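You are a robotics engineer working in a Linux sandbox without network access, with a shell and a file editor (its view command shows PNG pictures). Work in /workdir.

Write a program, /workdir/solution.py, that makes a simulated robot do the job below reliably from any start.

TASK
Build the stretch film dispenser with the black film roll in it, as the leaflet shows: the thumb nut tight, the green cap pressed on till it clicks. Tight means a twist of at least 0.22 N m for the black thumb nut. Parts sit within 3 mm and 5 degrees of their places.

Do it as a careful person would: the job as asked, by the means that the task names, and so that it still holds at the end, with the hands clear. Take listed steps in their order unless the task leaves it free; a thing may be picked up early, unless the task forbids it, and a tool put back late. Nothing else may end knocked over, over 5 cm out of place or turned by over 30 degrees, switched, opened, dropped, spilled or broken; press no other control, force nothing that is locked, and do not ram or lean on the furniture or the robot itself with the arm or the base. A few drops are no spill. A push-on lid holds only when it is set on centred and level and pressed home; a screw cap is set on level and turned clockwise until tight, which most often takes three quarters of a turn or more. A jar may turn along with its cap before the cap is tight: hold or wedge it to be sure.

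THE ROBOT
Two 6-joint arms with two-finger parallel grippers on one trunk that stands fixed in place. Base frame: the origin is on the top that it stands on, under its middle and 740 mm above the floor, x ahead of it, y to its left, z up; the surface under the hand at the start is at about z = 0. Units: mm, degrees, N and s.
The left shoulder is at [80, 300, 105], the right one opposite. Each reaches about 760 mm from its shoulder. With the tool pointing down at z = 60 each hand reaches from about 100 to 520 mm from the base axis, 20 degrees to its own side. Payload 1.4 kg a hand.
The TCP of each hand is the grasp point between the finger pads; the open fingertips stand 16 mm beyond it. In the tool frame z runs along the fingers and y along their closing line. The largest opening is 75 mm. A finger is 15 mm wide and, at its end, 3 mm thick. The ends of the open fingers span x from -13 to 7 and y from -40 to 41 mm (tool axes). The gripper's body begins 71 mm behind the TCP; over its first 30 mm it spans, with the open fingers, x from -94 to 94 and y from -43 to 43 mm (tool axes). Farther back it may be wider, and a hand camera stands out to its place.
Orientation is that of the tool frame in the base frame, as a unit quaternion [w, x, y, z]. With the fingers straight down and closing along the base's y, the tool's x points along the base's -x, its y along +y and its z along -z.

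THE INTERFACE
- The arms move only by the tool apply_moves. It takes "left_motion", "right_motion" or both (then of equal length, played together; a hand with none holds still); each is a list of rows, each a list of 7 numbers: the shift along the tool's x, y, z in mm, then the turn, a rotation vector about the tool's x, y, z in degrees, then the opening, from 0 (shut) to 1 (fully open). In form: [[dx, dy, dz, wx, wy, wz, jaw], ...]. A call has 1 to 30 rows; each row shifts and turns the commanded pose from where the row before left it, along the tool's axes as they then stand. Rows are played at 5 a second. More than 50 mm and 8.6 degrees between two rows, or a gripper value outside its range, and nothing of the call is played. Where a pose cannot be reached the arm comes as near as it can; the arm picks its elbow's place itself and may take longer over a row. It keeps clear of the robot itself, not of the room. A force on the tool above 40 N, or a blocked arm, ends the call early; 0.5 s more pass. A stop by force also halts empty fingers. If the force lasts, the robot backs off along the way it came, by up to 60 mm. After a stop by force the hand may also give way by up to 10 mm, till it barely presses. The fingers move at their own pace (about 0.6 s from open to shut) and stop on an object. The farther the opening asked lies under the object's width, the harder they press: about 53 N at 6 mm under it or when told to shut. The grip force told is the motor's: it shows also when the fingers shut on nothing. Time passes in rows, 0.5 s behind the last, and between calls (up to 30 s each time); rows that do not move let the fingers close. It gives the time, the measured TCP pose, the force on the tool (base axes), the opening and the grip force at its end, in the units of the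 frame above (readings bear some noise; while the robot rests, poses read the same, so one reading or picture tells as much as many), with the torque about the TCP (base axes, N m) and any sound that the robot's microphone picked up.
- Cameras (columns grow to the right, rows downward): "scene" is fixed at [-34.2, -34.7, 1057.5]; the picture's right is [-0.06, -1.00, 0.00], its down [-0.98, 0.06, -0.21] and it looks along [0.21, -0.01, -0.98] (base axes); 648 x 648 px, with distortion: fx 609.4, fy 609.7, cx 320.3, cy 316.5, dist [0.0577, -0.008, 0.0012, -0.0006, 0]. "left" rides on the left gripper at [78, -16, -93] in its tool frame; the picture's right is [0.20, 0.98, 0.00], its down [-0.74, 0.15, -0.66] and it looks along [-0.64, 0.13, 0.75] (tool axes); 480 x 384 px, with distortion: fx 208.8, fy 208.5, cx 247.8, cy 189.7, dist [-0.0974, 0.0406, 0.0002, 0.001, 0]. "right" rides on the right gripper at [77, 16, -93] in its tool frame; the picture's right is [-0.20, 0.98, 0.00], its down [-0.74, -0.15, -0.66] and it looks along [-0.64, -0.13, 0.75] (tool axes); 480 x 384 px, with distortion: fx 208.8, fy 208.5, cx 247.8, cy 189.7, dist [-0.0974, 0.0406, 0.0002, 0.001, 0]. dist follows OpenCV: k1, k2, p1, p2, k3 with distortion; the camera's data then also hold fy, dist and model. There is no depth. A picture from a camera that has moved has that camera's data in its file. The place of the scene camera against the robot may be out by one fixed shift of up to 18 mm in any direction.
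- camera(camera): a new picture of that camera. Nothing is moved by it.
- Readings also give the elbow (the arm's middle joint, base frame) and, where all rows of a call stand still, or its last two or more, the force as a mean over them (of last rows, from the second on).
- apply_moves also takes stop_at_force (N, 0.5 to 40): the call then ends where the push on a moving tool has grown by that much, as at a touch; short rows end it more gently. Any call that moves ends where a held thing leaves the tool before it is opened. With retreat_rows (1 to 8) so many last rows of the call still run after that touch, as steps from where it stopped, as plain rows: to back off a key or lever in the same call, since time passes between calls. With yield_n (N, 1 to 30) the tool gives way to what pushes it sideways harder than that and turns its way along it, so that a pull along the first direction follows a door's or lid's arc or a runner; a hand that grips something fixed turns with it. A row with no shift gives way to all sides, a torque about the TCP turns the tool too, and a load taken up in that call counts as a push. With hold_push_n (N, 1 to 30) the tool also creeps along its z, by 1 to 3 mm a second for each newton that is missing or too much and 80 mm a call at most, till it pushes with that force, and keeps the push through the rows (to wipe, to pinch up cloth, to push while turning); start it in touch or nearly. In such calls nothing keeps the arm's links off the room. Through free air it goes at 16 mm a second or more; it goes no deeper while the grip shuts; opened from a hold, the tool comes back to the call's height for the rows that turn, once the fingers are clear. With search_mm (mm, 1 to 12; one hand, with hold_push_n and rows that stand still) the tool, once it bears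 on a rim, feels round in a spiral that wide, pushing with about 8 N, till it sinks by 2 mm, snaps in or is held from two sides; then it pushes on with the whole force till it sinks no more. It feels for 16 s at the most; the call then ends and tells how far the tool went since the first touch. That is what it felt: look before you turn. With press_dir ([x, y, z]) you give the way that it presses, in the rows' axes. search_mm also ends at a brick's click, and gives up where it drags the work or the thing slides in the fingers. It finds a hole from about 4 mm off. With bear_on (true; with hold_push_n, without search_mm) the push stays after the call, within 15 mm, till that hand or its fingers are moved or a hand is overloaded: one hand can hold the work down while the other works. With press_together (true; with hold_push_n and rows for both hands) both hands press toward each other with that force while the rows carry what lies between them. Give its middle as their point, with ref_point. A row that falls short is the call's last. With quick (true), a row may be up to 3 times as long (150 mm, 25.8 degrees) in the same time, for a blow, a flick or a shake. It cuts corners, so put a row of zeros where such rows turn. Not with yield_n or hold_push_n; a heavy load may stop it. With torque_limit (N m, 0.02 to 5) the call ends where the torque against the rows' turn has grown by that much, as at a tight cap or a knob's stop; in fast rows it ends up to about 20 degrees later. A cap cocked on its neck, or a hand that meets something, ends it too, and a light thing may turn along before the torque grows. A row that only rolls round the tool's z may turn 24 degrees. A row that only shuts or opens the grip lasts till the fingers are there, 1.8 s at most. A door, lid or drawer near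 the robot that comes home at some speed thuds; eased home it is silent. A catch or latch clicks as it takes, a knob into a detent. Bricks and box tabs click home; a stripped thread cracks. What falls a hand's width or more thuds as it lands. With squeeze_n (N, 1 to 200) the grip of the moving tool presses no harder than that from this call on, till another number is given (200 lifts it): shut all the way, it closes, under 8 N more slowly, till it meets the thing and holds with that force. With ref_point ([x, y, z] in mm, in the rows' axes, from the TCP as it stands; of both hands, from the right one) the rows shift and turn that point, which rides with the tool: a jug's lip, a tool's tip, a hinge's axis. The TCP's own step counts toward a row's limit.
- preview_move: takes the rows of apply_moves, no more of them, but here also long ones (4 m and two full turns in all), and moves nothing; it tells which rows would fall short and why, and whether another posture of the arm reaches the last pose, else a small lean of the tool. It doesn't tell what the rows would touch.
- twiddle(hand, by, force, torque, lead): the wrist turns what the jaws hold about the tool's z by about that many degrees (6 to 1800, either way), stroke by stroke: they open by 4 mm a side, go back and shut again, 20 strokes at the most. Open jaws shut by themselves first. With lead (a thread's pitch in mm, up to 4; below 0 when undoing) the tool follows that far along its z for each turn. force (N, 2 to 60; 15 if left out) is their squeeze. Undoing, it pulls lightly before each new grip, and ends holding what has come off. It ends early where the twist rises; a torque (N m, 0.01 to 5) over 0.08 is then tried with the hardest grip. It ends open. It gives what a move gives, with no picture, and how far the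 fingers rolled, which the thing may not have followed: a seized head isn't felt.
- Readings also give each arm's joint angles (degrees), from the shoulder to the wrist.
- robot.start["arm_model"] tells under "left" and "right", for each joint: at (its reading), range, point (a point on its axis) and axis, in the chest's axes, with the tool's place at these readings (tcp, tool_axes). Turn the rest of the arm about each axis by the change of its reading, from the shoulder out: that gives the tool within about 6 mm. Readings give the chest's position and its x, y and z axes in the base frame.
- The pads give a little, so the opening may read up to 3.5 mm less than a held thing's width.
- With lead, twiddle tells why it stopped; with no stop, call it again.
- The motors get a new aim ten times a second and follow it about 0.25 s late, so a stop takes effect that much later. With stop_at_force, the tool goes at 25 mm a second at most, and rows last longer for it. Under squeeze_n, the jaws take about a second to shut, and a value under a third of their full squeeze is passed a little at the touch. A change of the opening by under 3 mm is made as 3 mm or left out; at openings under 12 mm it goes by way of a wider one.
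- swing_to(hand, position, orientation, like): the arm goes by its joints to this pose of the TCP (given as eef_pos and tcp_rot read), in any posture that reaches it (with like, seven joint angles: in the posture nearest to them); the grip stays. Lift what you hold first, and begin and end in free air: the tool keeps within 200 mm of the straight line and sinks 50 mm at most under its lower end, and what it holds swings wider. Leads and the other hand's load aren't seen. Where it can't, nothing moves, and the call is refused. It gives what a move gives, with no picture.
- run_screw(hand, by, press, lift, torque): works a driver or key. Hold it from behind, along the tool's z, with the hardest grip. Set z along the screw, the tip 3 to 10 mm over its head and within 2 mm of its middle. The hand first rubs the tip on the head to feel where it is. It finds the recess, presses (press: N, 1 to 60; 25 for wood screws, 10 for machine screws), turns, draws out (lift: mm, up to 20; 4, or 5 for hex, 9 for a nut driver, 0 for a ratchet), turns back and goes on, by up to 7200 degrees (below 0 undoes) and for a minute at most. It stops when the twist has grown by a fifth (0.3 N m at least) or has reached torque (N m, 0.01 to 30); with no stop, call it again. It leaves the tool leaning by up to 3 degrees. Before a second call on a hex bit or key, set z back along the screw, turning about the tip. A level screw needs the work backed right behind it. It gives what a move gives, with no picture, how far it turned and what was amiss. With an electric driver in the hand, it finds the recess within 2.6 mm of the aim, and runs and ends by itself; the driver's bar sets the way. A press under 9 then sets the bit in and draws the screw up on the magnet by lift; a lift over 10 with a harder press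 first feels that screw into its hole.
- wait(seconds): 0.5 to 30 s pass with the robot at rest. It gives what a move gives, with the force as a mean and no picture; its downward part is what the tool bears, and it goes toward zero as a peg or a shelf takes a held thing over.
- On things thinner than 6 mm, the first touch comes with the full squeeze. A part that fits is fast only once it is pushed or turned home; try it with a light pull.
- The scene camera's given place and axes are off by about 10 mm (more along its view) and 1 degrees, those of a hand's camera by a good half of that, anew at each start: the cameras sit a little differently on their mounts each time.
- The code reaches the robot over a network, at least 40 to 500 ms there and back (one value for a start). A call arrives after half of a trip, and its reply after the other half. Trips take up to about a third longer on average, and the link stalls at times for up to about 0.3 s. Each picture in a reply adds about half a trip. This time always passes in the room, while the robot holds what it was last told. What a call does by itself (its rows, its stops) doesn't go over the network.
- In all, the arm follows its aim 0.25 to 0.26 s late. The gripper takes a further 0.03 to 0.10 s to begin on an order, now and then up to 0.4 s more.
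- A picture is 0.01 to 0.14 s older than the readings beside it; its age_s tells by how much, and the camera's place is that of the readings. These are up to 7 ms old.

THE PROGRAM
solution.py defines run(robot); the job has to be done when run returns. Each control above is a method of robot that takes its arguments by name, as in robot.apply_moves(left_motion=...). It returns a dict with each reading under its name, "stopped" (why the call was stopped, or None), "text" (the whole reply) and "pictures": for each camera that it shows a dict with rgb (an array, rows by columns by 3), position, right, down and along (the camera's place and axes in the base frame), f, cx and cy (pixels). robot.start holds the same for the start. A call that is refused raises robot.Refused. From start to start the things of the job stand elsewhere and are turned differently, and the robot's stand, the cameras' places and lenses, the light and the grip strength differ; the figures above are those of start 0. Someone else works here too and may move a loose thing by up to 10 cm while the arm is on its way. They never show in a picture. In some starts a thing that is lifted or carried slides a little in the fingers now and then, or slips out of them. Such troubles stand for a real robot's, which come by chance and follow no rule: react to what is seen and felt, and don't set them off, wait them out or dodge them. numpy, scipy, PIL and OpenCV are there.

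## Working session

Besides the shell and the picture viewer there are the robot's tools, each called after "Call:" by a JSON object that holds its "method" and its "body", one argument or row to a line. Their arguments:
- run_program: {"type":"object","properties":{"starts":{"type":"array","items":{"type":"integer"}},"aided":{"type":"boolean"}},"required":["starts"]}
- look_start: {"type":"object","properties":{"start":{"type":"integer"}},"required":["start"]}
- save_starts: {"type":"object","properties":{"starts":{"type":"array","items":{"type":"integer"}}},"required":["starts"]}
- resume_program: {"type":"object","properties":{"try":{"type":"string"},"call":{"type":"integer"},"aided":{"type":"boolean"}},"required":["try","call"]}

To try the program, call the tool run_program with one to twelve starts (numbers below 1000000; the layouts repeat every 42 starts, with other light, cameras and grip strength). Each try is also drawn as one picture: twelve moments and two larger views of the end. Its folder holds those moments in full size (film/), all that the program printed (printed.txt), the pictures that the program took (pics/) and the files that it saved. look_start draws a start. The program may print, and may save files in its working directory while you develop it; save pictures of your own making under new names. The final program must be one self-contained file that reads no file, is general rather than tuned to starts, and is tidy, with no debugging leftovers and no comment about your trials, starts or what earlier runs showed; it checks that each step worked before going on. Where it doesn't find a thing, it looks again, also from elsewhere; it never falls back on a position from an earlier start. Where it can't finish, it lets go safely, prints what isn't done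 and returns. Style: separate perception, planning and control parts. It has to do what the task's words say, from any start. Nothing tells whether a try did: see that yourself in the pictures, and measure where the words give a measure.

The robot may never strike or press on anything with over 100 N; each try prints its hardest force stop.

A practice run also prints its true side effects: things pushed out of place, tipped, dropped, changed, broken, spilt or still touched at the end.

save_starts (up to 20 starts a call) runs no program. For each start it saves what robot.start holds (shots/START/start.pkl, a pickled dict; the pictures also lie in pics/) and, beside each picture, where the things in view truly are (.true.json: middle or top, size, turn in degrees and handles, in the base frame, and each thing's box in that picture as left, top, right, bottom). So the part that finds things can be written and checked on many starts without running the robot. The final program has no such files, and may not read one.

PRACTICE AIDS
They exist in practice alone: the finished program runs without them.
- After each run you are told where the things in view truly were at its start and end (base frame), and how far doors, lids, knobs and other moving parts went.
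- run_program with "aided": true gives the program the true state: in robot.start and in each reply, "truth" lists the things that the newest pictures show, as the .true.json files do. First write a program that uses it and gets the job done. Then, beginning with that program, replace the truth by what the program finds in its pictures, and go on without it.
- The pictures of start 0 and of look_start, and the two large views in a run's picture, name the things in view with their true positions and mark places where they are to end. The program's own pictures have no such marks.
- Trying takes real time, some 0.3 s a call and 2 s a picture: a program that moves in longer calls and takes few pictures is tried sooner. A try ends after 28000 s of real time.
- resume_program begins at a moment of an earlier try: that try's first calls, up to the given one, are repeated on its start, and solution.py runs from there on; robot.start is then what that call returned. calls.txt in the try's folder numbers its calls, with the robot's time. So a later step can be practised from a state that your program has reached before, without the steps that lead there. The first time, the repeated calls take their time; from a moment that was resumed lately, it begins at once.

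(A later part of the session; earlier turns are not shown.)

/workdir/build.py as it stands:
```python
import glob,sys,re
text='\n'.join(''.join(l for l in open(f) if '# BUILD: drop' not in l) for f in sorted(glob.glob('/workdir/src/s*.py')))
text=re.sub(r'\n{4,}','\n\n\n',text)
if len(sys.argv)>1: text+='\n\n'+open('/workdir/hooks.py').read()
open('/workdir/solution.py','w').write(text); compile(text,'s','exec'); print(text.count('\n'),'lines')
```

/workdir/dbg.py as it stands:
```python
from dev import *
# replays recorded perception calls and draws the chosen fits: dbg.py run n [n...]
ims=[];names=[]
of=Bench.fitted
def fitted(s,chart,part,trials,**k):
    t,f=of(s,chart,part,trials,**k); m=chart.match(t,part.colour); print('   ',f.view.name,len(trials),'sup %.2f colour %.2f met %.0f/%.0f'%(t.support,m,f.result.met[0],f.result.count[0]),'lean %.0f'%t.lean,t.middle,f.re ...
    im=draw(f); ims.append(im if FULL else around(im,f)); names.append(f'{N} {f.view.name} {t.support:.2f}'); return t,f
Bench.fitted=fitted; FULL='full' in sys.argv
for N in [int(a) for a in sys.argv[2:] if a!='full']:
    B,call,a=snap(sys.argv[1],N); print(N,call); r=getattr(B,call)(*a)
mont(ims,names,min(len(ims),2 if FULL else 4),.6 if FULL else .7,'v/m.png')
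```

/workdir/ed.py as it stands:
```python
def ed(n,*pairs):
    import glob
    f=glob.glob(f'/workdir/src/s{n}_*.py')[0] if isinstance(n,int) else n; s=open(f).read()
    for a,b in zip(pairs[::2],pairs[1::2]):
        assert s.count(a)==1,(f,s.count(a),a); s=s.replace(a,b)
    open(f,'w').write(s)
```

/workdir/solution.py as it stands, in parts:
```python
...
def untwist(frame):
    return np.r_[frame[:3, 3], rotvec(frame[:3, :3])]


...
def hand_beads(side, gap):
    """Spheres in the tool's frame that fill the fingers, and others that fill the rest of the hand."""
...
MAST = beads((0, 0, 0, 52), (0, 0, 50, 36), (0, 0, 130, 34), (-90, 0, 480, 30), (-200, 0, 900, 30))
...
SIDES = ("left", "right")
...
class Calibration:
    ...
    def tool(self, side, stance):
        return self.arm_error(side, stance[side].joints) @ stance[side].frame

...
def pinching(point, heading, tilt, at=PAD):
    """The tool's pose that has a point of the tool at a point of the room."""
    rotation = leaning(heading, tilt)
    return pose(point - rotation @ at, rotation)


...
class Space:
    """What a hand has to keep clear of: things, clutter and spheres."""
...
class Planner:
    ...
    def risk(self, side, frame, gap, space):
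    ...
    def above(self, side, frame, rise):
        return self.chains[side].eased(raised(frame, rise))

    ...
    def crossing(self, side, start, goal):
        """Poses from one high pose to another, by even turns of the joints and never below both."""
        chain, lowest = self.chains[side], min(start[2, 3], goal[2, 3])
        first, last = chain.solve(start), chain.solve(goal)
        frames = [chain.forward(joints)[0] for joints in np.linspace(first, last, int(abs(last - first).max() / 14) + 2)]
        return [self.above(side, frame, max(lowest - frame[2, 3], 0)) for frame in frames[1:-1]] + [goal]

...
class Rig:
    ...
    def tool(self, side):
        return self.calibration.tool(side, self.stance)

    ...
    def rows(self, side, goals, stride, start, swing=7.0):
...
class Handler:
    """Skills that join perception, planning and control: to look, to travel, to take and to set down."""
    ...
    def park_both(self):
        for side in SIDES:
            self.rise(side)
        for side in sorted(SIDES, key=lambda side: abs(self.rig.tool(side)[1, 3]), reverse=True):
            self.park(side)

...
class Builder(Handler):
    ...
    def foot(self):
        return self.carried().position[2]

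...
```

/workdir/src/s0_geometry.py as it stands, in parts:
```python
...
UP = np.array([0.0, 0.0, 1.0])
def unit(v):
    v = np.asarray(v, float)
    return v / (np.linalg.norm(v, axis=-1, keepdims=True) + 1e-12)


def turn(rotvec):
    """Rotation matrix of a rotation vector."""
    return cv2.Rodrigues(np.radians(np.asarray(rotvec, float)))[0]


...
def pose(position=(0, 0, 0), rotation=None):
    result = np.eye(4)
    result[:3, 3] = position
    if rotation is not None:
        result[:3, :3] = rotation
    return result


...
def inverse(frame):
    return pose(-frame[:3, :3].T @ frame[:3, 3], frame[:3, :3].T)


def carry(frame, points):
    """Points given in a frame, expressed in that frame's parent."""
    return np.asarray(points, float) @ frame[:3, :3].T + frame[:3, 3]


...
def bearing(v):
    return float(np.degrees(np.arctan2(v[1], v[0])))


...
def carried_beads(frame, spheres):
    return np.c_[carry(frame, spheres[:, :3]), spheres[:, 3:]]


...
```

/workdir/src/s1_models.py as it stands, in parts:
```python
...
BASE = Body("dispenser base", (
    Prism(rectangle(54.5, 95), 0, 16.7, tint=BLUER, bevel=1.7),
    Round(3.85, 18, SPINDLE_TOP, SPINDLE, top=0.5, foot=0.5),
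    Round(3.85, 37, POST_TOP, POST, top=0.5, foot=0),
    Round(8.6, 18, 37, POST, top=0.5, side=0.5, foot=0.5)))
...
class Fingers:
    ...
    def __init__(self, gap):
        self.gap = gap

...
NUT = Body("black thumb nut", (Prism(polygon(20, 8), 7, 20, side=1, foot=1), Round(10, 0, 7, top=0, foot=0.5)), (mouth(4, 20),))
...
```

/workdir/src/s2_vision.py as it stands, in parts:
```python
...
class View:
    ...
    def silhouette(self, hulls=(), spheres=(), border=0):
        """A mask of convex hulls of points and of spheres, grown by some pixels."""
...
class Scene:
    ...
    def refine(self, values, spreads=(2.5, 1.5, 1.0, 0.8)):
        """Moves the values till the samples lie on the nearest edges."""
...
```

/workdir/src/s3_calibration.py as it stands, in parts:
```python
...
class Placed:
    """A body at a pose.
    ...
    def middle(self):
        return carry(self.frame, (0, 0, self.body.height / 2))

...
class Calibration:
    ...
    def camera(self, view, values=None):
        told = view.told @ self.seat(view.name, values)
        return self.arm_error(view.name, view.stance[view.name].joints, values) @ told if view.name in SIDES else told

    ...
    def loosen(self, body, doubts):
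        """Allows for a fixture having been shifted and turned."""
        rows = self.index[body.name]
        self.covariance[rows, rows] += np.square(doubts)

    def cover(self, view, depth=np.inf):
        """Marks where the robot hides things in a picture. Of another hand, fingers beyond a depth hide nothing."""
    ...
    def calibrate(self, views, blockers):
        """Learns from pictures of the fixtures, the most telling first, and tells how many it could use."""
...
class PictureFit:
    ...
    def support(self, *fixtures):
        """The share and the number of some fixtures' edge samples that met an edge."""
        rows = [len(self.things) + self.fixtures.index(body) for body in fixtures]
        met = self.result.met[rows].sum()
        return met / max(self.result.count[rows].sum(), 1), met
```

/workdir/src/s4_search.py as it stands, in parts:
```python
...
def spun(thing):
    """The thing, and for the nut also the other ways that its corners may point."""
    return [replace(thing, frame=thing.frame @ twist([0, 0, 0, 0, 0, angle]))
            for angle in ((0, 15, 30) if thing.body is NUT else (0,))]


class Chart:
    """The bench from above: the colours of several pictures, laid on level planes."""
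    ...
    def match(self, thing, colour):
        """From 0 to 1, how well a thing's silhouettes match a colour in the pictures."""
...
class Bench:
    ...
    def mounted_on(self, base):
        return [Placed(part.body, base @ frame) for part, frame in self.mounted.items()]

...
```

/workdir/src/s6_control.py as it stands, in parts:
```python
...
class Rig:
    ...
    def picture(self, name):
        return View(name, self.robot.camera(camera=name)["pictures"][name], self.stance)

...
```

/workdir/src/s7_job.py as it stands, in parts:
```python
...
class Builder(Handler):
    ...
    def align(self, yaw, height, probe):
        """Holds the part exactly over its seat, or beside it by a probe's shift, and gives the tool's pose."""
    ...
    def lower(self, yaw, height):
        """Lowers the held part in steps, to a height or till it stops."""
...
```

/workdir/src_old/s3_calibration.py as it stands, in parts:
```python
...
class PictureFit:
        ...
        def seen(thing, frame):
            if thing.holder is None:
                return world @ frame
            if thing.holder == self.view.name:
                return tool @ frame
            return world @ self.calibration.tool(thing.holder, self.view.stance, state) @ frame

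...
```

View /workdir/v/m.png

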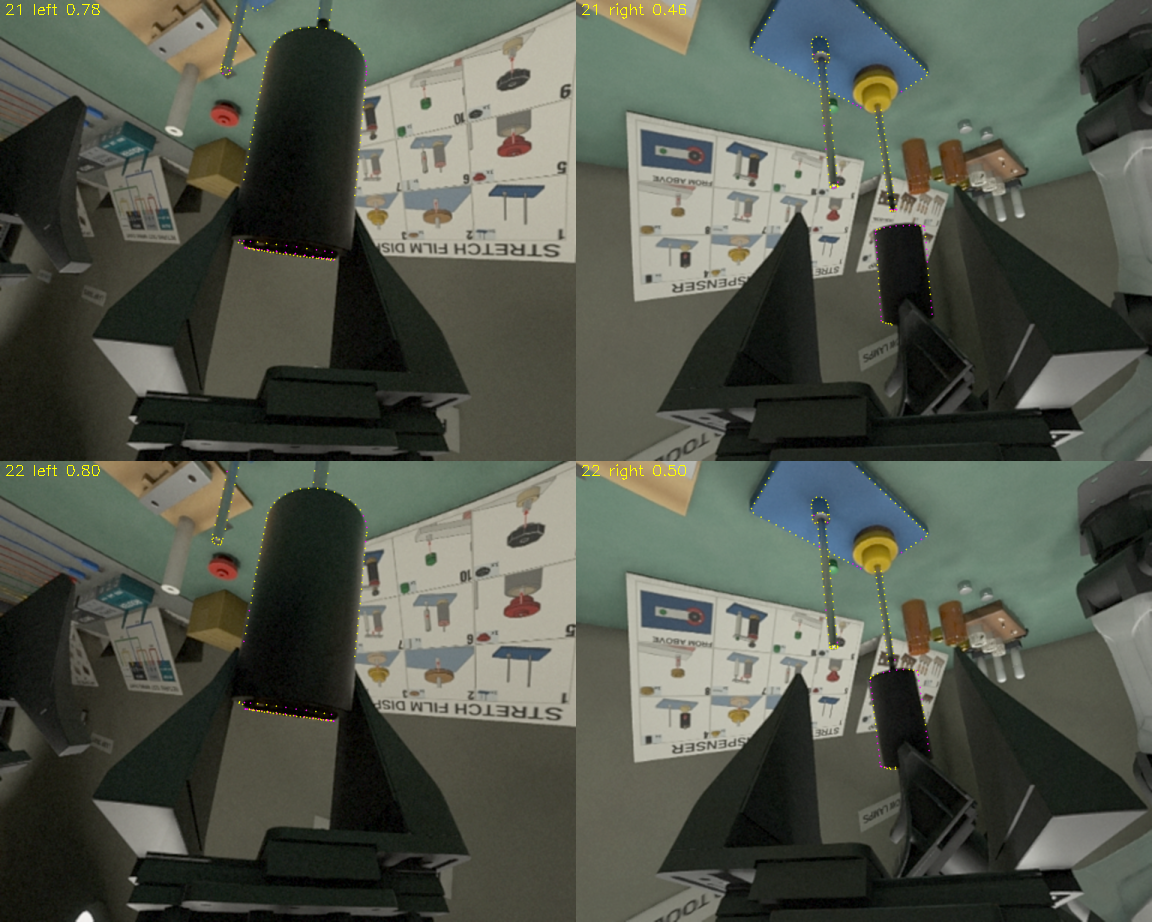

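```bash
cd /workdir && export OMP_NUM_THREADS=1 OPENBLAS_NUM_THREADS=1; python3 - <<'EOF'
from ed import ed
ed(3,'''    def doubted(self, shifts, turns):
        """The thing with these doubts: shifts along the base's axes, and turns about them through its middle."""
        lever = -self.body.height / 2 * UP
        columns = [np.r_[shift * axis, 0, 0, 0] for axis, shift in zip(self.frame[:3, :3], shifts) if shift]
        columns += [angle * np.r_[np.cross(np.radians(axis), lever), axis]
                    for axis, angle in zip(self.frame[:3, :3], turns) if angle]
        return replace(self, doubt=np.array(columns).T)
''','''    def twists(self, shifts, turns):
        """Columns of doubt for shifts and for turns through the middle, both given as vectors in the base frame."""
        lever, rotation = -self.body.height / 2 * UP, self.frame[:3, :3]
        columns = [np.r_[shift, 0, 0, 0] for shift in shifts @ rotation if shift.any()]
        columns += [np.r_[np.cross(np.radians(angle), lever), angle] for angle in turns @ rotation if angle.any()]
        return np.array(columns).T

    def doubted(self, shifts, turns):
        """The thing with these doubts along the base's axes and about them."""
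        return replace(self, doubt=self.twists(np.diag(shifts), np.diag(turns)))

    def seen_from(self, eye):
        """The thing with added doubt in what one picture tells badly: its distance and its lean toward the eye."""
        sight = unit([self.middle - eye])
        return replace(self, doubt=np.c_[self.doubt, self.twists(2 * sight, 2.5 * unit(np.cross(sight, UP)))])
''')
ed(4,'''            thing.support = np.sqrt(thing.support * chart.match(thing, part.colour))
''','''            thing.support *= 0.7 + 0.3 * np.sqrt(chart.match(thing, part.colour))
''','''            chart = Chart(self.calibration, [view], depth=carry(inverse(self.calibration.camera(view)), guess.middle)[2])
''','''            camera = self.calibration.camera(view)
            chart = Chart(self.calibration, [view], depth=carry(inverse(camera), guess.middle)[2])
''','''inverse(before) @ thing.frame)
''','''inverse(before) @ thing.frame).seen_from(camera[:3, 3])
''','0.15, 0.4, 0.5, 0.75','0.15, 0.42, 0.5, 0.68')
ed(7,'''            aim = hover = self.align(yaw, entry + 4, probe)
            for depth in (14, 20):''','''            aim = hover = self.align(yaw, entry + 6, probe)
            for depth in (15, 22):''','''            self.lower(way.yaw, entry + 6)
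''','''            self.lower(way.yaw, entry + 14)
''','part.entries[0] + 12), stride=10','part.entries[0] + 13), stride=10')
EOF
python3 dbg.py 034 21 22 23 6 13 30 36; python3 build.py dev
```

```text
21 measure
    left 1 sup 0.68 colour 0.87 met 86/123 lean 4 [305.42  58.48 269.58] [27.] [28.]
    right 1 sup 0.80 colour 0.48 met 36/41 lean 1 [305.53  58.96 269.04] [121.5] [133.]
22 measure
    left 1 sup 0.70 colour 0.88 met 90/125 lean 1 [307.66  59.6  251.82] [25.] [26.]
    right 1 sup 0.82 colour 0.56 met 36/41 lean 3 [307.49  59.81 251.35] [112.] [124.]
23 measure
    left 1 sup 0.78 colour 0.84 met 92/115 lean 4 [307.87  59.05 110.58] [101.] [116.]
    right 1 sup 0.83 colour 0.78 met 36/41 lean 5 [306.78  59.41 110.78] [86.5] [94.]
6 measure
    right 1 sup 0.73 colour 0.33 met 44/52 lean 1 [309.96  58.91 222.24] [53.5] [56.]
    left 1 sup 0.55 colour 0.41 met 12/18 lean 1 [308.82  56.9  223.26] [100.5] [134.]
13 measure
    left 1 sup 0.78 colour 0.67 met 78/94 lean 0 [302.42  60.63 232.06] [133.] [140.]
    right 1 sup 0.79 colour 0.44 met 24/28 lean 0 [302.11  60.62 232.01] [127.5] [145.]
30 measure
    right 1 sup 0.71 colour 0.61 met 69/91 lean 2 [305.28  55.97 236.25] [18.] [20.]
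    left 1 sup 0.73 colour 0.67 met 27/35 lean 2 [306.53  57.75 235.22] [82.5] [104.]
36 examine
    right 1 sup 0.61 colour 0.26 met 55/77 lean 1 [ 384.38 -245.11   66.  ] [] []
    right 15 sup 0.39 colour 0.41 met 34/78 lean 90 [ 446.18 -228.44   14.35] [] []
2142 lines
```

Call:
{"method": "run_program", "body": {
  "starts": [0],
  "aided": true
}}

```text
start 0: the program ran to its end; ended at 699 s after 490 calls; force stops 0; side effects: none; picture: runs/035_start0/film.png
truly, at the start (base frame, mm): cork brake disc middle [169.0, -22.0, 5.0], turned 90.0 degrees; yellow core plug middle [457.0, 14.0, 14.0], turned 161.0 degrees; black film roll middle [224.0, 171.0, 53.0], turned 63.0 degrees; red core plug middle [495.0, -272.0, 18.0], turned -116.0 degrees; white guide roller middle [388.0, -245.0, 69.0], turned -90.0 degrees; bridge bar middle [334.0, -193.0, 23.0], turned -91.0 degrees; brass collar middle [68.0, -56.0, 6.0], turned 101.0 degrees; black thumb nut middle [195.0, 4.0, 11.0], turned -48.0 degrees; green end cap middle [389.0, 57.0, 9.0], turned 179.0 degrees; amber shade middle [395.0, 290.0, 43.0], turned 90.0 degrees; amber shade middle [445.0, 370.0, 43.0], turned 90.0 degrees; amber shade middle [345.0, 370.0, 43.0], turned 90.0 degrees; silver knob middle [280.0, 300.0, 9.0], turned 90.0 degrees; silver knob middle [260.0, 370.0, 9.0], turned 90.0 degrees; brass sleeve middle [435.0, 485.0, 15.0], turned 90.0 degrees; brass sleeve middle [435.0, 570.0, 15.0], turned 90.0 degrees
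truly, at the end (base frame, mm): yellow core plug middle [305.0, 58.0, 42.0], turned 121.0 degrees; black film roll middle [305.0, 57.0, 90.0], turned 23.0 degrees; red core plug middle [305.0, 58.0, 143.0], turned -12.0 degrees; white guide roller middle [306.0, -28.0, 99.0], turned -55.0 degrees; bridge bar middle [305.0, 14.0, 166.0], turned -90.0 degrees; brass collar middle [310.0, -32.0, 181.0], turned -75.0 degrees; black thumb nut middle [184.0, -6.0, 10.0], turned -50.0 degrees; green end cap middle [389.0, 57.0, 9.0], turned 179.0 degrees; amber shade middle [345.0, 370.0, 43.0], turned 90.0 degrees; silver knob middle [260.0, 370.0, 9.0], turned 90.0 degrees; amber shade middle [395.0, 290.0, 43.0], turned 90.0 degrees; silver knob middle [280.0, 300.0, 9.0], turned 90.0 degrees; amber shade middle [445.0, 370.0, 43.0], turned 90.0 degrees; table lamp base middle [310.0, 570.0, 41.0], turned -90.0 degrees; blue plug middle [367.0, -595.0, 7.0], turned -90.0 degrees; dispenser base middle [305.0, 15.0, 98.0], turned -90.0 degrees
Setback: the brass collar is not where it was
Setback: the brass collar is not on its seat
Not done: brass collar, black thumb nut, green end cap
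real 400 cpu 94 robot 699
```

```bash
cd /workdir && export OMP_NUM_THREADS=1 OPENBLAS_NUM_THREADS=1; ./lg 035 245 | grep -v "plan_fetch ro\|plan_fetch ba"
```

```text
 246 335 align (0, 0) off [0.2 0.5 -0.] 1s
 248 338 thread foot 182.1 1s
 252 343 lower to 125 in base [-1.4 43.1 125.1] axis [-0. -0.] 0s
 257 347 #35 measure red moved [-0.1 0. 0.5] in base [-0. 43. 125.5] axis [0.3 0.2] sup 0.83 truth [0. 43.] z125.0 tilt0 0.6s
 257 347 attempt =========== red True 5s
 263 359 #36 examine roller moved [-4. 0.2 -2.9] lean 0 sup 0.79 rel [77.4 -262.6] truth [83. -260.] z8.0 tilt0 0.4s
 265 361 #37 examine roller moved [1.7 1.2 -1.1] lean 0 sup 0.70 rel [79.2 -261.3] truth [83. -260.] z8.0 tilt0 0.3s
 270 366 #38 examine roller moved [-0.7 0.7 0.6] lean 1 sup 0.64 rel [78.5 -260.6] truth [83. -260.] z8.0 tilt0 5.1s
 275 377 reach_for at [0.8 1.4 72.1] 7s
 280 384 take gap 24.5 7s
 284 392 #39 follow_base left True [0.5 0.1 -0.1] 0.1s
 284 392 bring_over Mounting(cost=0.0, yaw=140, release=38) ['right', 'left'] 0s
 286 392 #40 measure roller moved [-0.1 -1.7 -1.] in base [-1. -45.5 215.7] axis [1.1 0.7] sup 0.79 truth [-1. -45.] z214.0 tilt1 0.7s
 287 394 lower to 194.0 in base [0.4 -40.8 191.6] axis [0.3 -0.1] 0s
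 289 394 #41 measure roller moved [-0.5 -0.3 0.2] in base [0. -41.1 191.8] axis [0.6 -0.1] sup 0.79 truth [0. -41.] z190.0 tilt0 0.6s
 298 402 #42 measure roller moved [0.1 0.8 0.5] in base [-0.3 -42.2 186.1] axis [0. 0.1] sup 0.77 truth [-1. -42.] z185.0 tilt0 0.7s
 299 404 align (0, 0) off [0.1 0.4 0.1] 1s
 301 406 thread foot 171.3 1s
 309 418 lower to 38 in base [-0.9 -42.7 38.] axis [0.1 -0.] 0s
 314 422 #43 measure roller moved [0.2 0.4 -0.] in base [0.3 -42.7 38.] axis [0.2 -0.1] sup 0.86 truth [1. -43.] z38.0 tilt0 0.5s
 314 422 attempt =========== roller True 10s
 320 434 #44 examine bar moved [-8. 6.8 5.6] lean 0 sup 0.91 rel [24.9 -205.1] truth [29. -208.] z18.0 tilt0 0.4s
 322 436 #45 examine bar moved [-0. -0.2 0.6] lean 0 sup 0.94 rel [24.8 -205.3] truth [29. -208.] z18.0 tilt0 0.3s
 329 442 #46 examine bar moved [-0.8 -0.7 1.9] lean 0 sup 0.83 rel [23.7 -206.2] truth [29. -208.] z18.0 tilt0 0.4s
 333 447 reach_for at [-0.7 -0.3 8.5] 1s
 338 455 take gap 26.9 1s
 343 463 #47 follow_base left True [-0.2 -0. -0.2] 0.1s
 343 463 bring_over Mounting(cost=0.1, yaw=90, release=161) ['right', 'left'] 0s
 345 463 #48 measure bar moved [1.1 -1. -0.5] in base [2. -1.6 214.3] axis [-0.5 1.4] yaw 89.7 sup 0.76 truth [3. -2.] z211.0 tilt2 0.8s
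 346 466 lower to 210.0 in base [-0.8 1.2 210.1] axis [-0.2 0.] yaw 90.2 0s
 348 466 #49 measure bar moved [0. -0.2 -0.5] in base [-0.8 0.9 209.5] axis [0.2 0.7] yaw 90.2 sup 0.78 truth [0. 1.] z207.0 tilt1 0.9s
 351 468 #50 measure bar moved [-0.3 0. 1.] in base [-0.2 0.2 201.9] axis [1.1 -0.4] yaw 90.1 sup 0.79 truth [0. 0.] z200.0 tilt1 0.6s
 351 468 align (0, 0) off [-0.2 0.2 -0.1] 2s
 353 472 thread foot 188.6 2s
 353 472 lower to 194.0 in base [-0.1 0.7 188.6] axis [2.1 -1.] yaw 90.4 0s
 355 472 #51 measure bar moved [-0.1 0.7 -0.] in base [-0.1 1.3 188.6] axis [2.8 -0.9] yaw 90.3 sup 0.80 truth [1. 1.] z186.0 tilt2 0.5s
 364 479 #52 measure bar moved [1.1 1.7 -0.8] in base [0.4 1.9 186.8] axis [-1.7 0.2] yaw 90.1 sup 0.68 truth [1. -1.] z186.0 tilt1 0.8s
 371 486 align (0, 0) off [0.2 1.4 -0.6] 1s
 373 489 thread foot 173.1 1s
 375 491 lower to 161 in base [-0.1 1.4 161.2] axis [-0.5 -0.2] yaw 90.1 0s
 381 495 #53 measure bar moved [0.2 -0.1 0.6] in base [0.2 -0.2 161.6] axis [0.1 0.1] yaw 90.0 sup 0.95 truth [0. -1.] z161.0 tilt0 0.7s
 381 495 attempt =========== bar True 6s
 381 495 plan_fetch collar right cost 0.6 tilt 37 head -225 gap 40 1s
 387 508 #54 examine collar moved [1.4 5.6 0.3] lean 2 sup 0.84 rel [-241.5 -66.] truth [-237. -71.] z0.0 tilt0 2.1s
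 387 508 plan_fetch collar right cost 0.8 tilt 39 head -225 gap 40 1s
 389 512 #55 examine collar NONEtruth [-237. -71.] z0.0 tilt0 1.4s
 389 512 reach_for SETBACK the brass collar is not where it was
 389 512 take SETBACK the brass collar is not where it was
 422 580 #56 find_fixtures True [304.9 15.2] 180 17.3s
 422 580 #57 find_parts nut[186. -3.]76 cap[390. 60.]65 collar[69. -54.]42 2.7s
 422 580 recover 20s
 422 580 plan_fetch collar right cost 0.5 tilt 37 head -225 gap 40 0s
 427 609 #58 examine collar moved [-4.3 2.6 1.3] lean 15 sup 0.65 rel [-240.2 -66.6] truth [-237. -71.] z0.0 tilt0 2.0s
 427 609 plan_fetch collar left cost 2.7 tilt -39 head -8 gap 40 3s
 432 629 #59 examine collar moved [-0.3 -4.8 -0.4] lean 11 sup 0.93 rel [-240.5 -71.4] truth [-237. -71.] z0.0 tilt0 0.6s
 438 635 #60 examine collar moved [1.4 0.2 -0.5] lean 11 sup 0.91 rel [-239.1 -71.3] truth [-237. -71.] z0.0 tilt0 0.2s
 444 641 reach_for at [-2.2 -1.5 12.3] 6s
 449 650 take gap 19.6 6s
 454 663 #61 follow_base right True [0.5 -1.4 0.1] 0.1s
 454 663 bring_over Mounting(cost=0.5, yaw=90, release=175) ['left', 'right'] 0s
 456 663 #62 measure collar moved [-0.9 -0.1 -1.] in base [0.5 44.4 219.7] axis [-1.6 0.2] sup 0.65 truth [1. -45.] z211.0 tilt15 0.4s
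 457 665 lower to 210.0 in base [-1.9 43.3 208.] axis [0.3 -0.1] 0s
 459 665 #63 measure collar moved [0.2 -0.5 -1.8] in base [-1.9 44. 206.2] axis [0.9 -0.3] sup 0.54 truth [3. -44.] z199.0 tilt17 0.4s
 464 669 #64 measure collar moved [-0.7 0.9 2.] in base [1.3 42.1 204.8] axis [-1.2 0.] sup 0.66 truth [1. -42.] z196.0 tilt16 0.4s
 473 676 #65 measure collar moved [1. -0.7 -1.7] in base [-1.6 44.1 200.4] axis [0.8 0.1] sup 0.70 truth [2. -44.] z193.0 tilt17 0.6s
 477 680 align (0, 0) off [0.2 0.5 1.] 2s
 479 683 thread foot 188.3 2s
 481 685 lower to 175 in base [-2.6 45. 185.8] axis [1.7 -0.7] 0s
 486 689 #66 measure collar moved [2.8 -2.1 6.] in base [-2.6 44.9 177.] axis [-0.5 0.5] sup 0.64 truth [5. -47.] z168.0 tilt41 0.6s
 486 689 attempt =========== collar False 35s
```

```bash
cd /workdir && export OMP_NUM_THREADS=1 OPENBLAS_NUM_THREADS=1; sed -i 's/else around(im,f))/else cv2.resize(around(draw(f,4),f,SZ,4),(440,440),interpolation=cv2.INTER_AREA))/; s/^Bench.fitted=fitted;/SZ=int(os.environ.get("SZ",55)); Bench.fitted=fitted;/' dbg.py;  python3 dbg.py 035 54 55 58 59 62
```

```text
54 examine
    right 1 sup 0.00 colour 0.00 met 0/0 lean 0 [ 51.09 -40.64   6.3 ] [] []
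    right 15 sup 0.84 colour 0.59 met 9/10 lean 178 [ 64.44 -48.43   6.3 ] [] []
55 examine
    right 1 sup 0.00 colour 0.00 met 0/0 lean 2 [ 56.05 -38.89   6.51] [] []
    right 15 sup 0.31 colour 0.00 met 4/4 lean 53 [ 60.99 -43.71  13.12] [] []
58 examine
    right 1 sup 0.41 colour 0.62 met 4/4 lean 0 [ 63.59 -48.18   6.19] [] []
    right 15 sup 0.65 colour 0.55 met 7/10 lean 165 [ 64.73 -51.4    7.27] [] []
59 examine
    left 1 sup 0.93 colour 0.59 met 32/32 lean 11 [ 64.47 -56.24   6.91] [] []
62 measure
    left 1 sup 0.65 colour 0.41 met 19/26 lean 2 [304.13 -27.85 225.74] [38.5] [47.]
    right 1 sup 0.00 colour 0.00 met 0/0 lean 2 [304.57 -27.49 225.74] [48.] [62.]
```

View /workdir/v/m.png

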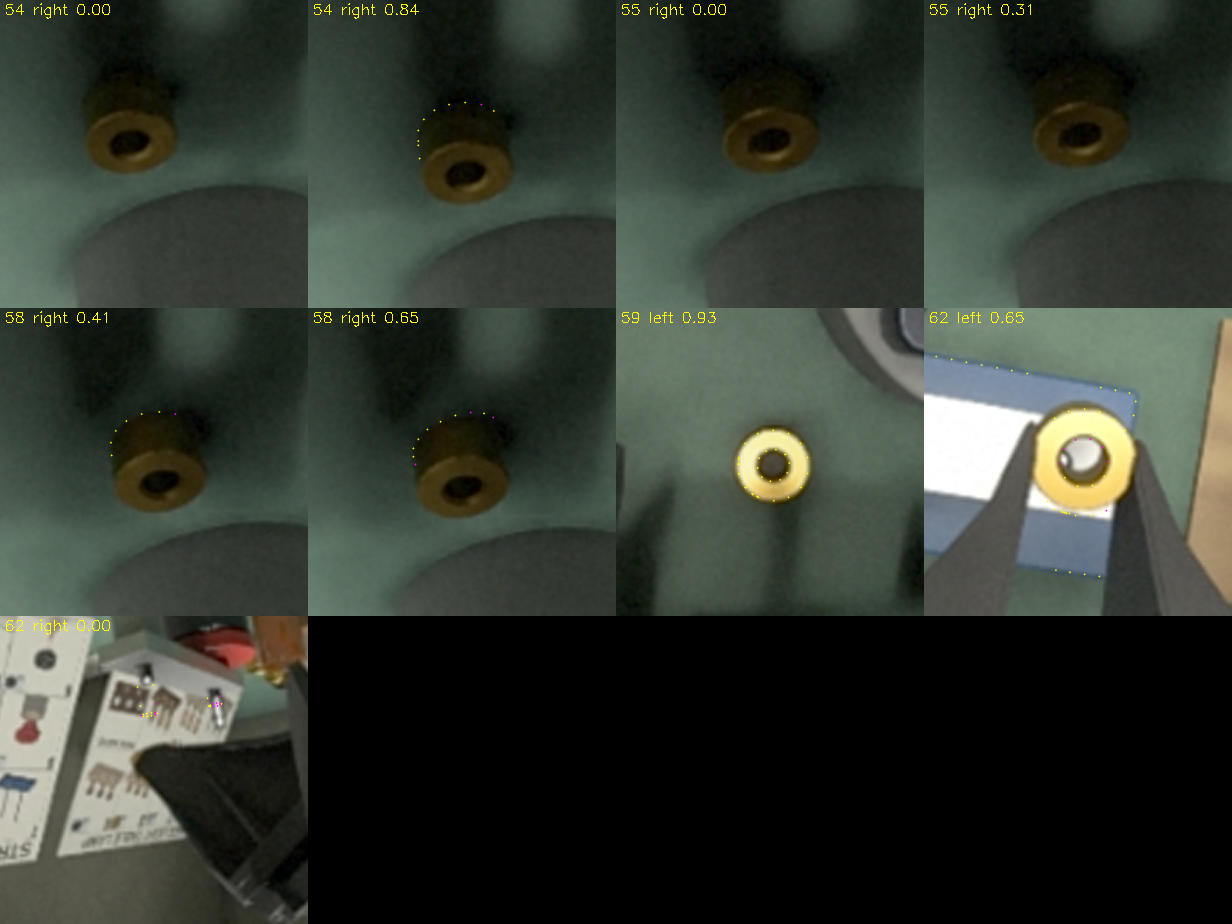

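```bash
cd /workdir && export OMP_NUM_THREADS=1 OPENBLAS_NUM_THREADS=1; python3 - <<'EOF'
from ed import ed
ed(3,'''        """Marks where the robot hides things in a picture. Of another hand, fingers beyond a depth hide nothing."""''',
'''        """Marks where the robot hides things in a picture that lie at some depth."""''',
'''        view.covered = view.silhouette(hulls, carried_beads(world, np.concatenate(spheres) + (0, 0, 0, 6)), 3)
''','''        spheres = carried_beads(world, np.concatenate(spheres) + (0, 0, 0, 6))
        view.covered = view.silhouette(hulls, spheres[spheres[:, 2] < depth + 20], 3 if depth == np.inf else 2)
''','max(result.count[0], 8)','max(result.count[0], 12)')
ed(4,'''    def __init__(self, calibration, views, screens=(), depth=np.inf):
        """screens are known things: what lies behind them in a picture counts as not seen."""
        self.views, self.cameras, self.open, self.planes = views, [], [], {}
        for view in views:
            calibration.cover(view, depth)
            camera = calibration.camera(view)
''','''    def __init__(self, calibration, views, screens=(), focus=None):
        """screens are known things: what lies behind them counts as not seen. focus: the one point of interest."""
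        self.views, self.cameras, self.open, self.planes = views, [], [], {}
        for view in views:
            camera = calibration.camera(view)
            calibration.cover(view, np.inf if focus is None else carry(inverse(camera), focus)[2])
''','''            camera = self.calibration.camera(view)
            chart = Chart(self.calibration, [view], depth=carry(inverse(camera), guess.middle)[2])
''','''            chart = Chart(self.calibration, [view], focus=guess.middle)
''','''.seen_from(camera[:3, 3])''','''.seen_from(view.told[:3, 3])''',
'''        chart = Chart(self.calibration, [view], self.stack())
        loose = (doubt, doubt, 0.5), (0, 0, 8)
        if guess.lean > 5:
            loose = (doubt, doubt, 1.5), (6, 6, 6)
        thing, fit = self.fitted(chart, part, [trial.doubted(*loose) for trial in spun(guess)], fixtures=[])
''','''        chart = Chart(self.calibration, [view], self.stack(), guess.middle)
        loose = (doubt, doubt, 1.5), (6, 6, 6)
        if guess.lean < 20:
            guess, loose = guess.upright(), ((doubt, doubt, 4 if part.oblong else 0.5), (0, 0, 8 * part.angular))
        thing, fit = self.fitted(chart, part, [trial.doubted(*loose) for trial in spun(guess)], fixtures=[])
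''','''        turns = [(180, 0), (90, 0), (90, 45), (90, 90), (90, 135)]
''','''        turns = [(90, 0), (90, 45), (90, 90), (90, 135)] + [(180, 0)] * (not part.reversible)
''','''        """Finds the base and the board, and calibrates the arms and the cameras on them."""
        chart = Chart(self.calibration, views)
''','''        """Finds the base and the board, and calibrates the arms and the cameras on them."""
        earlier = self.base if BASE in self.calibration.fixtures else None
        if earlier is not None:
            self.calibration.loosen(BASE, (6, 6, 2))
            if self.calibration.calibrate(views, self.stack(), [BASE]) >= 4:
                return True
        chart = Chart(self.calibration, views)
''','''            if body is BASE:
                frame = max(ways, key=lambda way: sum(
                    trial.fit(view, [Placed(BASE, way)], self.mounted_on(way), []).refine().result.merit for view in views))
''','''            if body is BASE and self.mounted:
                frame = max(ways, key=lambda way: way[:3, 0] @ earlier[:3, 0])
            elif body is BASE:
                frame = max(ways, key=lambda way: sum(
                    trial.fit(view, [Placed(BASE, way)], fixtures=[]).refine().result.merit for view in views))
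''','''    def mounted_on(self, base):
        return [Placed(part.body, base @ frame) for part, frame in self.mounted.items()]

    def stack(self):
        return self.mounted_on(self.base)
''','''    def stack(self):
        return [Placed(part.body, self.base @ frame) for part, frame in self.mounted.items()]
''')
ed(3,'''    def flipped(self):''','''    def upright(self):
        lowest = carry(self.frame, self.body.hull)[:, 2].min()
        return replace(self, frame=pose((*self.middle[:2], lowest), turn(bearing(self.frame[:, 0]) * UP)))

    def flipped(self):''','''    def calibrate(self, views, blockers):
        """Learns from pictures of the fixtures, the most telling first, and tells how many it could use."""
''','''    def calibrate(self, views, blockers, needed=None):
        """Learns from pictures of the fixtures, the most telling first. Tells how many show the needed ones."""
''','fit.support(*fit.fixtures)','fit.support(*(needed or fit.fixtures))')
ed(1,'''    @property
    def name(self):
        return self.body.name
''','''    @property
    def name(self):
        return self.body.name

    @property
    def angular(self):
        return isinstance(self.body.solids[0], Prism)
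''')
ed(7,'scale * (part.oblong or part.body is NUT)','scale * part.angular','8 * (part.body is NUT)','8 * (part.body is NUT)')
ed(5,'(along @ facing) ** 2','(along @ facing - 0.55) ** 2')
EOF
python3 dbg.py 035 54 55 58 59 62 44; python3 build.py dev
```

```text
54 examine
    right 1 sup 0.73 colour 0.57 met 29/37 lean 0 [ 65.   -49.63   7.2 ] [] []
55 examine
    right 1 sup 0.59 colour 0.57 met 25/39 lean 0 [ 63.32 -48.48   6.29] [] []
    right 14 sup 0.65 colour 0.57 met 28/39 lean 0 [ 63.64 -48.4    5.9 ] [] []
58 examine
    right 1 sup 0.72 colour 0.71 met 30/39 lean 0 [ 64.65 -49.51   7.22] [] []
59 examine
    left 1 sup 0.87 colour 0.58 met 31/33 lean 0 [ 63.77 -56.07   5.07] [] []
62 measure
    left 1 sup 0.64 colour 0.44 met 19/26 lean 2 [304.1  -27.88 225.83] [39.5] [48.]
    right 1 sup 0.00 colour 0.00 met 0/0 lean 2 [304.53 -27.51 225.83] [47.] [62.5]
44 examine
    right 1 sup 0.95 colour 0.94 met 89/93 lean 0 [ 331.37 -188.71   20.28] [] []
2154 lines
```

Call:
{"method": "run_program", "body": {
  "starts": [0,1,2],
  "aided": true
}}

```text
start 0: the program ran to its end; ended at 683 s after 507 calls; force stops 0; side effects: none; picture: runs/036_start0/film.png
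truly, at the start (base frame, mm): cork brake disc middle [169.0, -22.0, 5.0], turned 90.0 degrees; yellow core plug middle [457.0, 14.0, 14.0], turned 161.0 degrees; black film roll middle [224.0, 171.0, 53.0], turned 63.0 degrees; red core plug middle [495.0, -272.0, 18.0], turned -116.0 degrees; white guide roller middle [388.0, -245.0, 69.0], turned -90.0 degrees; bridge bar middle [334.0, -193.0, 23.0], turned -91.0 degrees; brass collar middle [68.0, -56.0, 6.0], turned 101.0 degrees; black thumb nut middle [195.0, 4.0, 11.0], turned -48.0 degrees; green end cap middle [389.0, 57.0, 9.0], turned 179.0 degrees; amber shade middle [395.0, 290.0, 43.0], turned 90.0 degrees; amber shade middle [445.0, 370.0, 43.0], turned 90.0 degrees; amber shade middle [345.0, 370.0, 43.0], turned 90.0 degrees; silver knob middle [280.0, 300.0, 9.0], turned 90.0 degrees; silver knob middle [260.0, 370.0, 9.0], turned 90.0 degrees; brass sleeve middle [435.0, 485.0, 15.0], turned 90.0 degrees; brass sleeve middle [435.0, 570.0, 15.0], turned 90.0 degrees
truly, at the end (base frame, mm): cork brake disc middle [305.0, 57.0, 23.0], turned 75.0 degrees; yellow core plug middle [305.0, 58.0, 42.0], turned 82.0 degrees; black film roll middle [305.0, 58.0, 90.0], turned 23.0 degrees; red core plug middle [305.0, 58.0, 143.0], turned -11.0 degrees; white guide roller middle [306.0, -27.0, 99.0], turned -55.0 degrees; bridge bar middle [305.0, 15.0, 166.0], turned -90.0 degrees; black thumb nut middle [305.0, 58.0, 200.0], turned 2.0 degrees; green end cap middle [389.0, 57.0, 9.0], turned 179.0 degrees; amber shade middle [345.0, 370.0, 43.0], turned 90.0 degrees; silver knob middle [260.0, 370.0, 9.0], turned 90.0 degrees; silver knob middle [280.0, 300.0, 9.0], turned 90.0 degrees;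 amber shade middle [395.0, 290.0, 43.0], turned 90.0 degrees; amber shade middle [445.0, 370.0, 43.0], turned 90.0 degrees; table lamp base middle [310.0, 570.0, 41.0], turned -90.0 degrees; brass sleeve middle [435.0, 485.0, 15.0], turned 90.0 degrees; blue plug middle [367.0, -595.0, 7.0], turned -90.0 degrees
Setback: the dispenser base is not where it was
Setback: no way to take the black thumb nut
Not done: black thumb nut, green end cap
real 363 cpu 98 robot 682

start 1: the program ran to its end; ended at 240 s after 109 calls; force stops 0; side effects: none; picture: runs/036_start1/film.png
truly, at the start (base frame, mm): cork brake disc middle [183.0, 132.0, 5.0], turned 87.0 degrees; yellow core plug middle [347.0, 196.0, 14.0], turned -79.0 degrees; black film roll middle [517.0, 200.0, 53.0], turned 72.0 degrees; red core plug middle [456.0, -17.0, 18.0], turned -104.0 degrees; white guide roller middle [388.0, -245.0, 69.0], turned -90.0 degrees; bridge bar middle [330.0, -200.0, 23.0], turned -90.0 degrees; brass collar middle [194.0, -245.0, 6.0], turned -108.0 degrees; black thumb nut middle [82.0, -42.0, 10.0], turned 72.0 degrees; green end cap middle [161.0, 54.0, 9.0], turned -151.0 degrees; amber shade middle [395.0, 290.0, 43.0], turned 90.0 degrees; amber shade middle [445.0, 370.0, 43.0], turned 90.0 degrees; amber shade middle [345.0, 370.0, 43.0], turned 90.0 degrees; silver knob middle [280.0, 300.0, 9.0], turned 90.0 degrees; silver knob middle [260.0, 370.0, 9.0], turned 90.0 degrees; brass sleeve middle [435.0, 485.0, 15.0], turned 90.0 degrees; brass sleeve middle [435.0, 570.0, 15.0], turned 90.0 degrees
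truly, at the end (base frame, mm): cork brake disc middle [184.0, 132.0, 5.0], turned 87.0 degrees; yellow core plug middle [347.0, 196.0, 14.0], turned -79.0 degrees; black film roll middle [517.0, 200.0, 53.0], turned 72.0 degrees; red core plug middle [456.0, -17.0, 18.0], turned -104.0 degrees; white guide roller middle [388.0, -245.0, 69.0], turned -90.0 degrees; bridge bar middle [330.0, -200.0, 23.0], turned -90.0 degrees; brass collar middle [194.0, -245.0, 6.0], turned -108.0 degrees; black thumb nut middle [82.0, -42.0, 10.0], turned 72.0 degrees; green end cap middle [161.0, 54.0, 9.0], turned -151.0 degrees; amber shade middle [345.0, 370.0, 43.0], turned 90.0 degrees; silver knob middle [260.0, 370.0, 9.0], turned 90.0 degrees; silver knob middle [280.0, 300.0, 9.0], turned 90.0 degrees; amber shade middle [395.0, 290.0, 43.0], turned 90.0 degrees; amber shade middle [445.0, 370.0, 43.0], turned 90.0 degrees; brass sleeve middle [435.0, 485.0, 15.0], turned 90.0 degrees; table lamp base middle [310.0, 570.0, 41.0], turned -90.0 degrees
Setback: the cork brake disc is not in the fingers
Setback: the cork brake disc is not in the fingers
Not done: cork brake disc, yellow core plug, black film roll, red core plug, white guide roller, bridge bar, brass collar, black thumb nut, green end cap
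real 124 cpu 45 robot 240

start 2: the program ran to its end; ended at 671 s after 516 calls; force stops 0; side effects: none; picture: runs/036_start2/film.png
truly, at the start (base frame, mm): cork brake disc middle [362.0, 82.0, 5.0], turned -49.0 degrees; yellow core plug middle [135.0, 61.0, 14.0], turned 146.0 degrees; black film roll middle [420.0, -38.0, 53.0], turned 73.0 degrees; red core plug middle [485.0, -395.0, 18.0], turned 70.0 degrees; white guide roller middle [388.0, -345.0, 69.0], turned -90.0 degrees; bridge bar middle [330.0, -300.0, 23.0], turned -90.0 degrees; brass collar middle [500.0, -168.0, 6.0], turned -102.0 degrees; black thumb nut middle [432.0, -206.0, 10.0], turned 137.0 degrees; green end cap middle [158.0, -135.0, 9.0], turned 45.0 degrees; amber shade middle [445.0, 270.0, 43.0], turned 90.0 degrees; amber shade middle [345.0, 270.0, 43.0], turned 90.0 degrees; amber shade middle [395.0, 190.0, 43.0], turned 90.0 degrees; brass sleeve middle [435.0, 385.0, 15.0], turned 90.0 degrees; silver knob middle [280.0, 200.0, 9.0], turned 90.0 degrees; dispenser base middle [305.0, -85.0, 98.0], turned -90.0 degrees; brass sleeve middle [435.0, 470.0, 15.0], turned 90.0 degrees
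truly, at the end (base frame, mm): cork brake disc middle [305.0, -43.0, 23.0], turned -96.0 degrees; yellow core plug middle [305.0, -43.0, 42.0], turned 176.0 degrees; black film roll middle [305.0, -44.0, 90.0], turned 53.0 degrees; red core plug middle [305.0, -43.0, 143.0], turned -180.0 degrees; white guide roller middle [306.0, -127.0, 99.0], turned -35.0 degrees; bridge bar middle [305.0, -84.0, 166.0], turned -90.0 degrees; brass collar middle [305.0, -42.0, 177.0], turned -60.0 degrees; black thumb nut middle [305.0, -43.0, 200.0], turned 172.0 degrees; green end cap middle [158.0, -135.0, 9.0], turned 45.0 degrees; amber shade middle [345.0, 270.0, 43.0], turned 90.0 degrees; table lamp base middle [310.0, 470.0, 41.0], turned -90.0 degrees; silver knob middle [260.0, 270.0, 9.0], turned 90.0 degrees; brass sleeve middle [435.0, 385.0, 15.0], turned 90.0 degrees; amber shade middle [445.0, 270.0, 43.0], turned 90.0 degrees; silver knob middle [280.0, 200.0, 9.0], turned 90.0 degrees; brass sleeve middle [435.0, 470.0, 15.0], turned 90.0 degrees
Setback: the dispenser base is not where it was
Setback: no way to take the black thumb nut
Not done: black thumb nut, green end cap
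real 362 cpu 88 robot 670
```

```bash
cd /workdir && export OMP_NUM_THREADS=1 OPENBLAS_NUM_THREADS=1; ./lg 036_start0 385 | grep -v "plan_fetch"; ./lg 036_start1 | head -22
```

```text
 387 506 take gap 20.2 6s
 392 513 #55 follow_base left True [0.3 -1.3 0.1] 0.1s
 392 513 bring_over Mounting(cost=0.0, yaw=150, release=171) ['right', 'left'] 0s
 394 513 #56 measure collar moved [-1.4 -1.6 -0.3] in base [-0.3 44.2 214.8] axis [1.2 2.6] sup 0.79 truth [0. 44.] z212.0 tilt3 0.5s
 395 516 lower to 210.0 in base [0.2 42.7 210.6] axis [0. -0.4] 0s
 397 516 #57 measure collar moved [0.9 -0.3 -0.] in base [1. 42.5 210.5] axis [0.7 0.4] sup 0.79 truth [1. 42.] z209.0 tilt1 0.6s
 401 518 #58 measure collar moved [1.4 -0.6 -0.1] in base [1.2 42.4 201.6] axis [0.2 0.1] sup 0.74 truth [1. 42.] z200.0 tilt2 0.7s
 403 521 align (0, 0) off [-0.1 0.3 -0.3] 1s
 405 524 thread foot 188.3 1s
 407 526 lower to 171 in base [0.1 43.2 172.7] axis [-0.4 -0.4] 0s
 412 530 #59 measure collar moved [-0.6 0.8 0.8] in base [-0.5 43.6 171.8] axis [-0.3 -0.4] sup 0.92 truth [0. 43.] z171.0 tilt0 0.5s
 412 530 attempt =========== collar True 9s
 416 541 #60 examine nut moved [-12.3 -14.8 1.1] lean 0 sup 0.90 rel [-121.2 -22.] truth [-120. -21.] z0.0 tilt0 0.7s
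 418 544 #61 examine nut moved [-1.9 -0.3 0.6] lean 0 sup 0.85 rel [-123.2 -22.3] truth [-120. -21.] z0.0 tilt0 1.1s
 424 551 #62 examine nut moved [1. 0.4 0.5] lean 0 sup 0.64 rel [-122.1 -21.9] truth [-120. -21.] z0.0 tilt0 8.3s
 427 562 reach_for at [0.2 0.1 12.4] 12s
 432 570 take gap 38.2 12s
 439 580 #63 follow_base right True [0.7 1.8 -0.] 0.1s
 439 580 bring_over Mounting(cost=0.0, yaw=50, release=189) ['left', 'right'] 0s
 441 580 #64 measure nut moved [0.6 -1.6 3.] in base [2.4 39.3 220.4] axis [-0. 0.4] sup 0.88 truth [2. 39.] z218.0 tilt0 1.3s
 442 583 lower to 210.0 in base [-0.4 43.1 210.6] axis [-0.1 0.2] 0s
 444 583 #65 measure nut moved [-0. 0.1 -0.3] in base [-0.6 43.3 210.3] axis [-1.1 0.7] sup 0.93 truth [0. 43.] z208.0 tilt1 1.0s
 450 588 #66 measure nut moved [1.2 1.2 0.7] in base [1.4 43.9 203.3] axis [-0.1 -0.3] sup 0.94 truth [2. 44.] z201.0 tilt2 1.1s
 453 592 align (0, 0) off [0.2 -0.2 -0.7] 2s
 455 595 thread foot 192.1 2s
 457 597 lower to 189 in base [0.1 43.5 192.4] axis [-1. 0.2] 0s
 462 600 #67 measure nut moved [-0.3 0.1 3.1] in base [-0.3 43.1 192.1] axis [-0.4 0.1] sup 0.84 truth [0. 43.] z190.0 tilt0 1.1s
 467 609 #68 follow_base left False [0. 0. 0.] 0.5s
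 467 609 tighten SETBACK the dispenser base is not where it was
 507 682 #69 find_fixtures True [305. 17.7] -0 6.7s
 507 682 #70 find_parts nut[417. -600.]31 cap[390. 60.]80 2.4s
 507 682 recover 10s
 507 682 reach_for SETBACK no way to take the black thumb nut
 507 682 take SETBACK no way to take the black thumb nut
 507 682 attempt =========== nut False 32s
 26 50 #0 find_fixtures True [313.5 20.2] 1 14.1s
 26 50 #1 find_parts roll[516. 207.]68 roller[399. -240.]79 red[468. -9.]88 yellow[351. 201.]86 nut[90. -39.]80 cork[189. 138.]87 bar[348. -195.]82 cap[168. 57.]88 collar[204. -243.]72 7.9s
 26 50 recover 23s
 26 50 plan_fetch cork left cost 0.2 tilt 34 head -30 gap 72 0s
 30 81 #2 examine cork moved [-0.8 -2.6 2.1] lean 0 sup 0.81 rel [-124.3 113.7] truth [-122. 117.] z0.0 tilt0 0.2s
 30 81 plan_fetch cork left cost 0.2 tilt 34 head -30 gap 72 1s
 32 84 #3 examine cork moved [-1.5 -0.1 0.6] lean 0 sup 0.81 rel [-125.5 113.4] truth [-122. 117.] z0.0 tilt0 0.3s
 37 90 #4 examine cork moved [-0.1 -0.5 0.1] lean 0 sup 0.67 rel [-125.6 112.8] truth [-122. 117.] z0.0 tilt0 3.0s
 39 96 >> ['left_motion'] ["left hand out of reach, approached as far as the arm can: row 2 (row 2: the arm would meet the robot's body; short by 4.0 mm and 0.0 degrees)"]
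 40 97 >> ['left_motion'] ["left hand out of reach, approached as far as the arm can: row 1 (row 1: the arm would meet the robot's body; short by 5.0 mm and 0.0 degrees)"]
 41 98 >> ['left_motion'] ["left hand out of reach, approached as far as the arm can: row 1 (row 1: the arm would meet the robot's body; short by 11.0 mm and 0.0 degrees)"]
 42 99 >> ['left_motion'] ["left hand out of reach, approached as far as the arm can: row 1 (row 1: the arm would meet the robot's body; short by 9.0 mm and 0.0 degrees)"]
 43 100 >> ['left_motion'] ["left hand out of reach, approached as far as the arm can: row 1 (row 1: the arm would meet the robot's body; short by 10.0 mm and 0.0 degrees)"]
 43 100 reach_for at [0.5 -1. 18.8] 5s
 45 103 take SETBACK the cork brake disc is not in the fingers
 84 184 #5 find_fixtures True [313.2 21.6] 1 6.3s
 84 184 #6 find_parts roll[516. 213.]71 roller[402. -237.]74 red[468. -6.]85 yellow[348. 201.]84 nut[90. -42.]81 cork[189. 138.]83 bar[345. -195.]75 cap[168. 57.]84 collar[207. -243.]66 7.7s
 84 184 recover 14s
 84 184 plan_fetch cork left cost 0.2 tilt 34 head -30 gap 72 1s
 87 207 #7 examine cork moved [-0.9 -1.2 1.4] lean 0 sup 0.89 rel [-125.2 115.2] truth [-121. 117.] z0.0 tilt0 0.2s
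 87 207 plan_fetch cork left cost 0.2 tilt 34 head -30 gap 72 1s
 89 209 #8 examine cork moved [-0.1 -0.4 0.] lean 0 sup 0.84 rel [-125.3 114.7] truth [-121. 117.] z0.0 tilt0 0.3s
```

```bash
cd /workdir && export OMP_NUM_THREADS=1 OPENBLAS_NUM_THREADS=1; python3 build.py && cat >> solution.py <<'EOF'
import pickle
def run(robot):
    h=Handler(robot); h.park_both(); rig=h.rig; rng=np.random.default_rng(1); out=[]; P=h.planner; space=Space([],[],MAST)
    for side in SIDES:
        n=0
        while n<260:
            ch=rig.chains[side]; p=np.array([rng.uniform(20,330),rng.uniform(-420,420),rng.choice([6,6,14,25])]); tilt=rng.choice([-10,10,23,30,37]); head=rng.uniform(-180,180)
            g=pinching(p,head,tilt)
            if np.linalg.norm(p[:2]-ch.foot[:2])>420 or P.risk(side,g,70,space)>3: continue
            hand=carried_beads(g,np.concatenate(hand_beads(side,70))); feet=np.array([c.foot for c in rig.chains.values()]+[(0,0,0)])
            if cdist(hand[:,:2],feet[:,:2]).min()>170: continue
            top=P.above(side,g,130); way=P.crossing(side,rig.tool(side),top)[1::2]+[top,P.above(side,g,60),g]; rows=[]; last=rig.stance[side].frame
            for w in way: rows.append([*map(float,untwist(inverse(last)@w)),70/75]); last=w
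            try: t=robot.preview_move(**{side+'_motion':rows})
            except robot.Refused as e: t=dict(text='REFUSED '+str(e))
            if len(out)==0: print(list(t))
            out.append((side,g,len(rows),t['text'])); n+=1
    pickle.dump((out,{k:v for k,v in robot.start.items() if k!='text'}),open('prev.pkl','wb'))
EOF
```

```text
2077 lines
```

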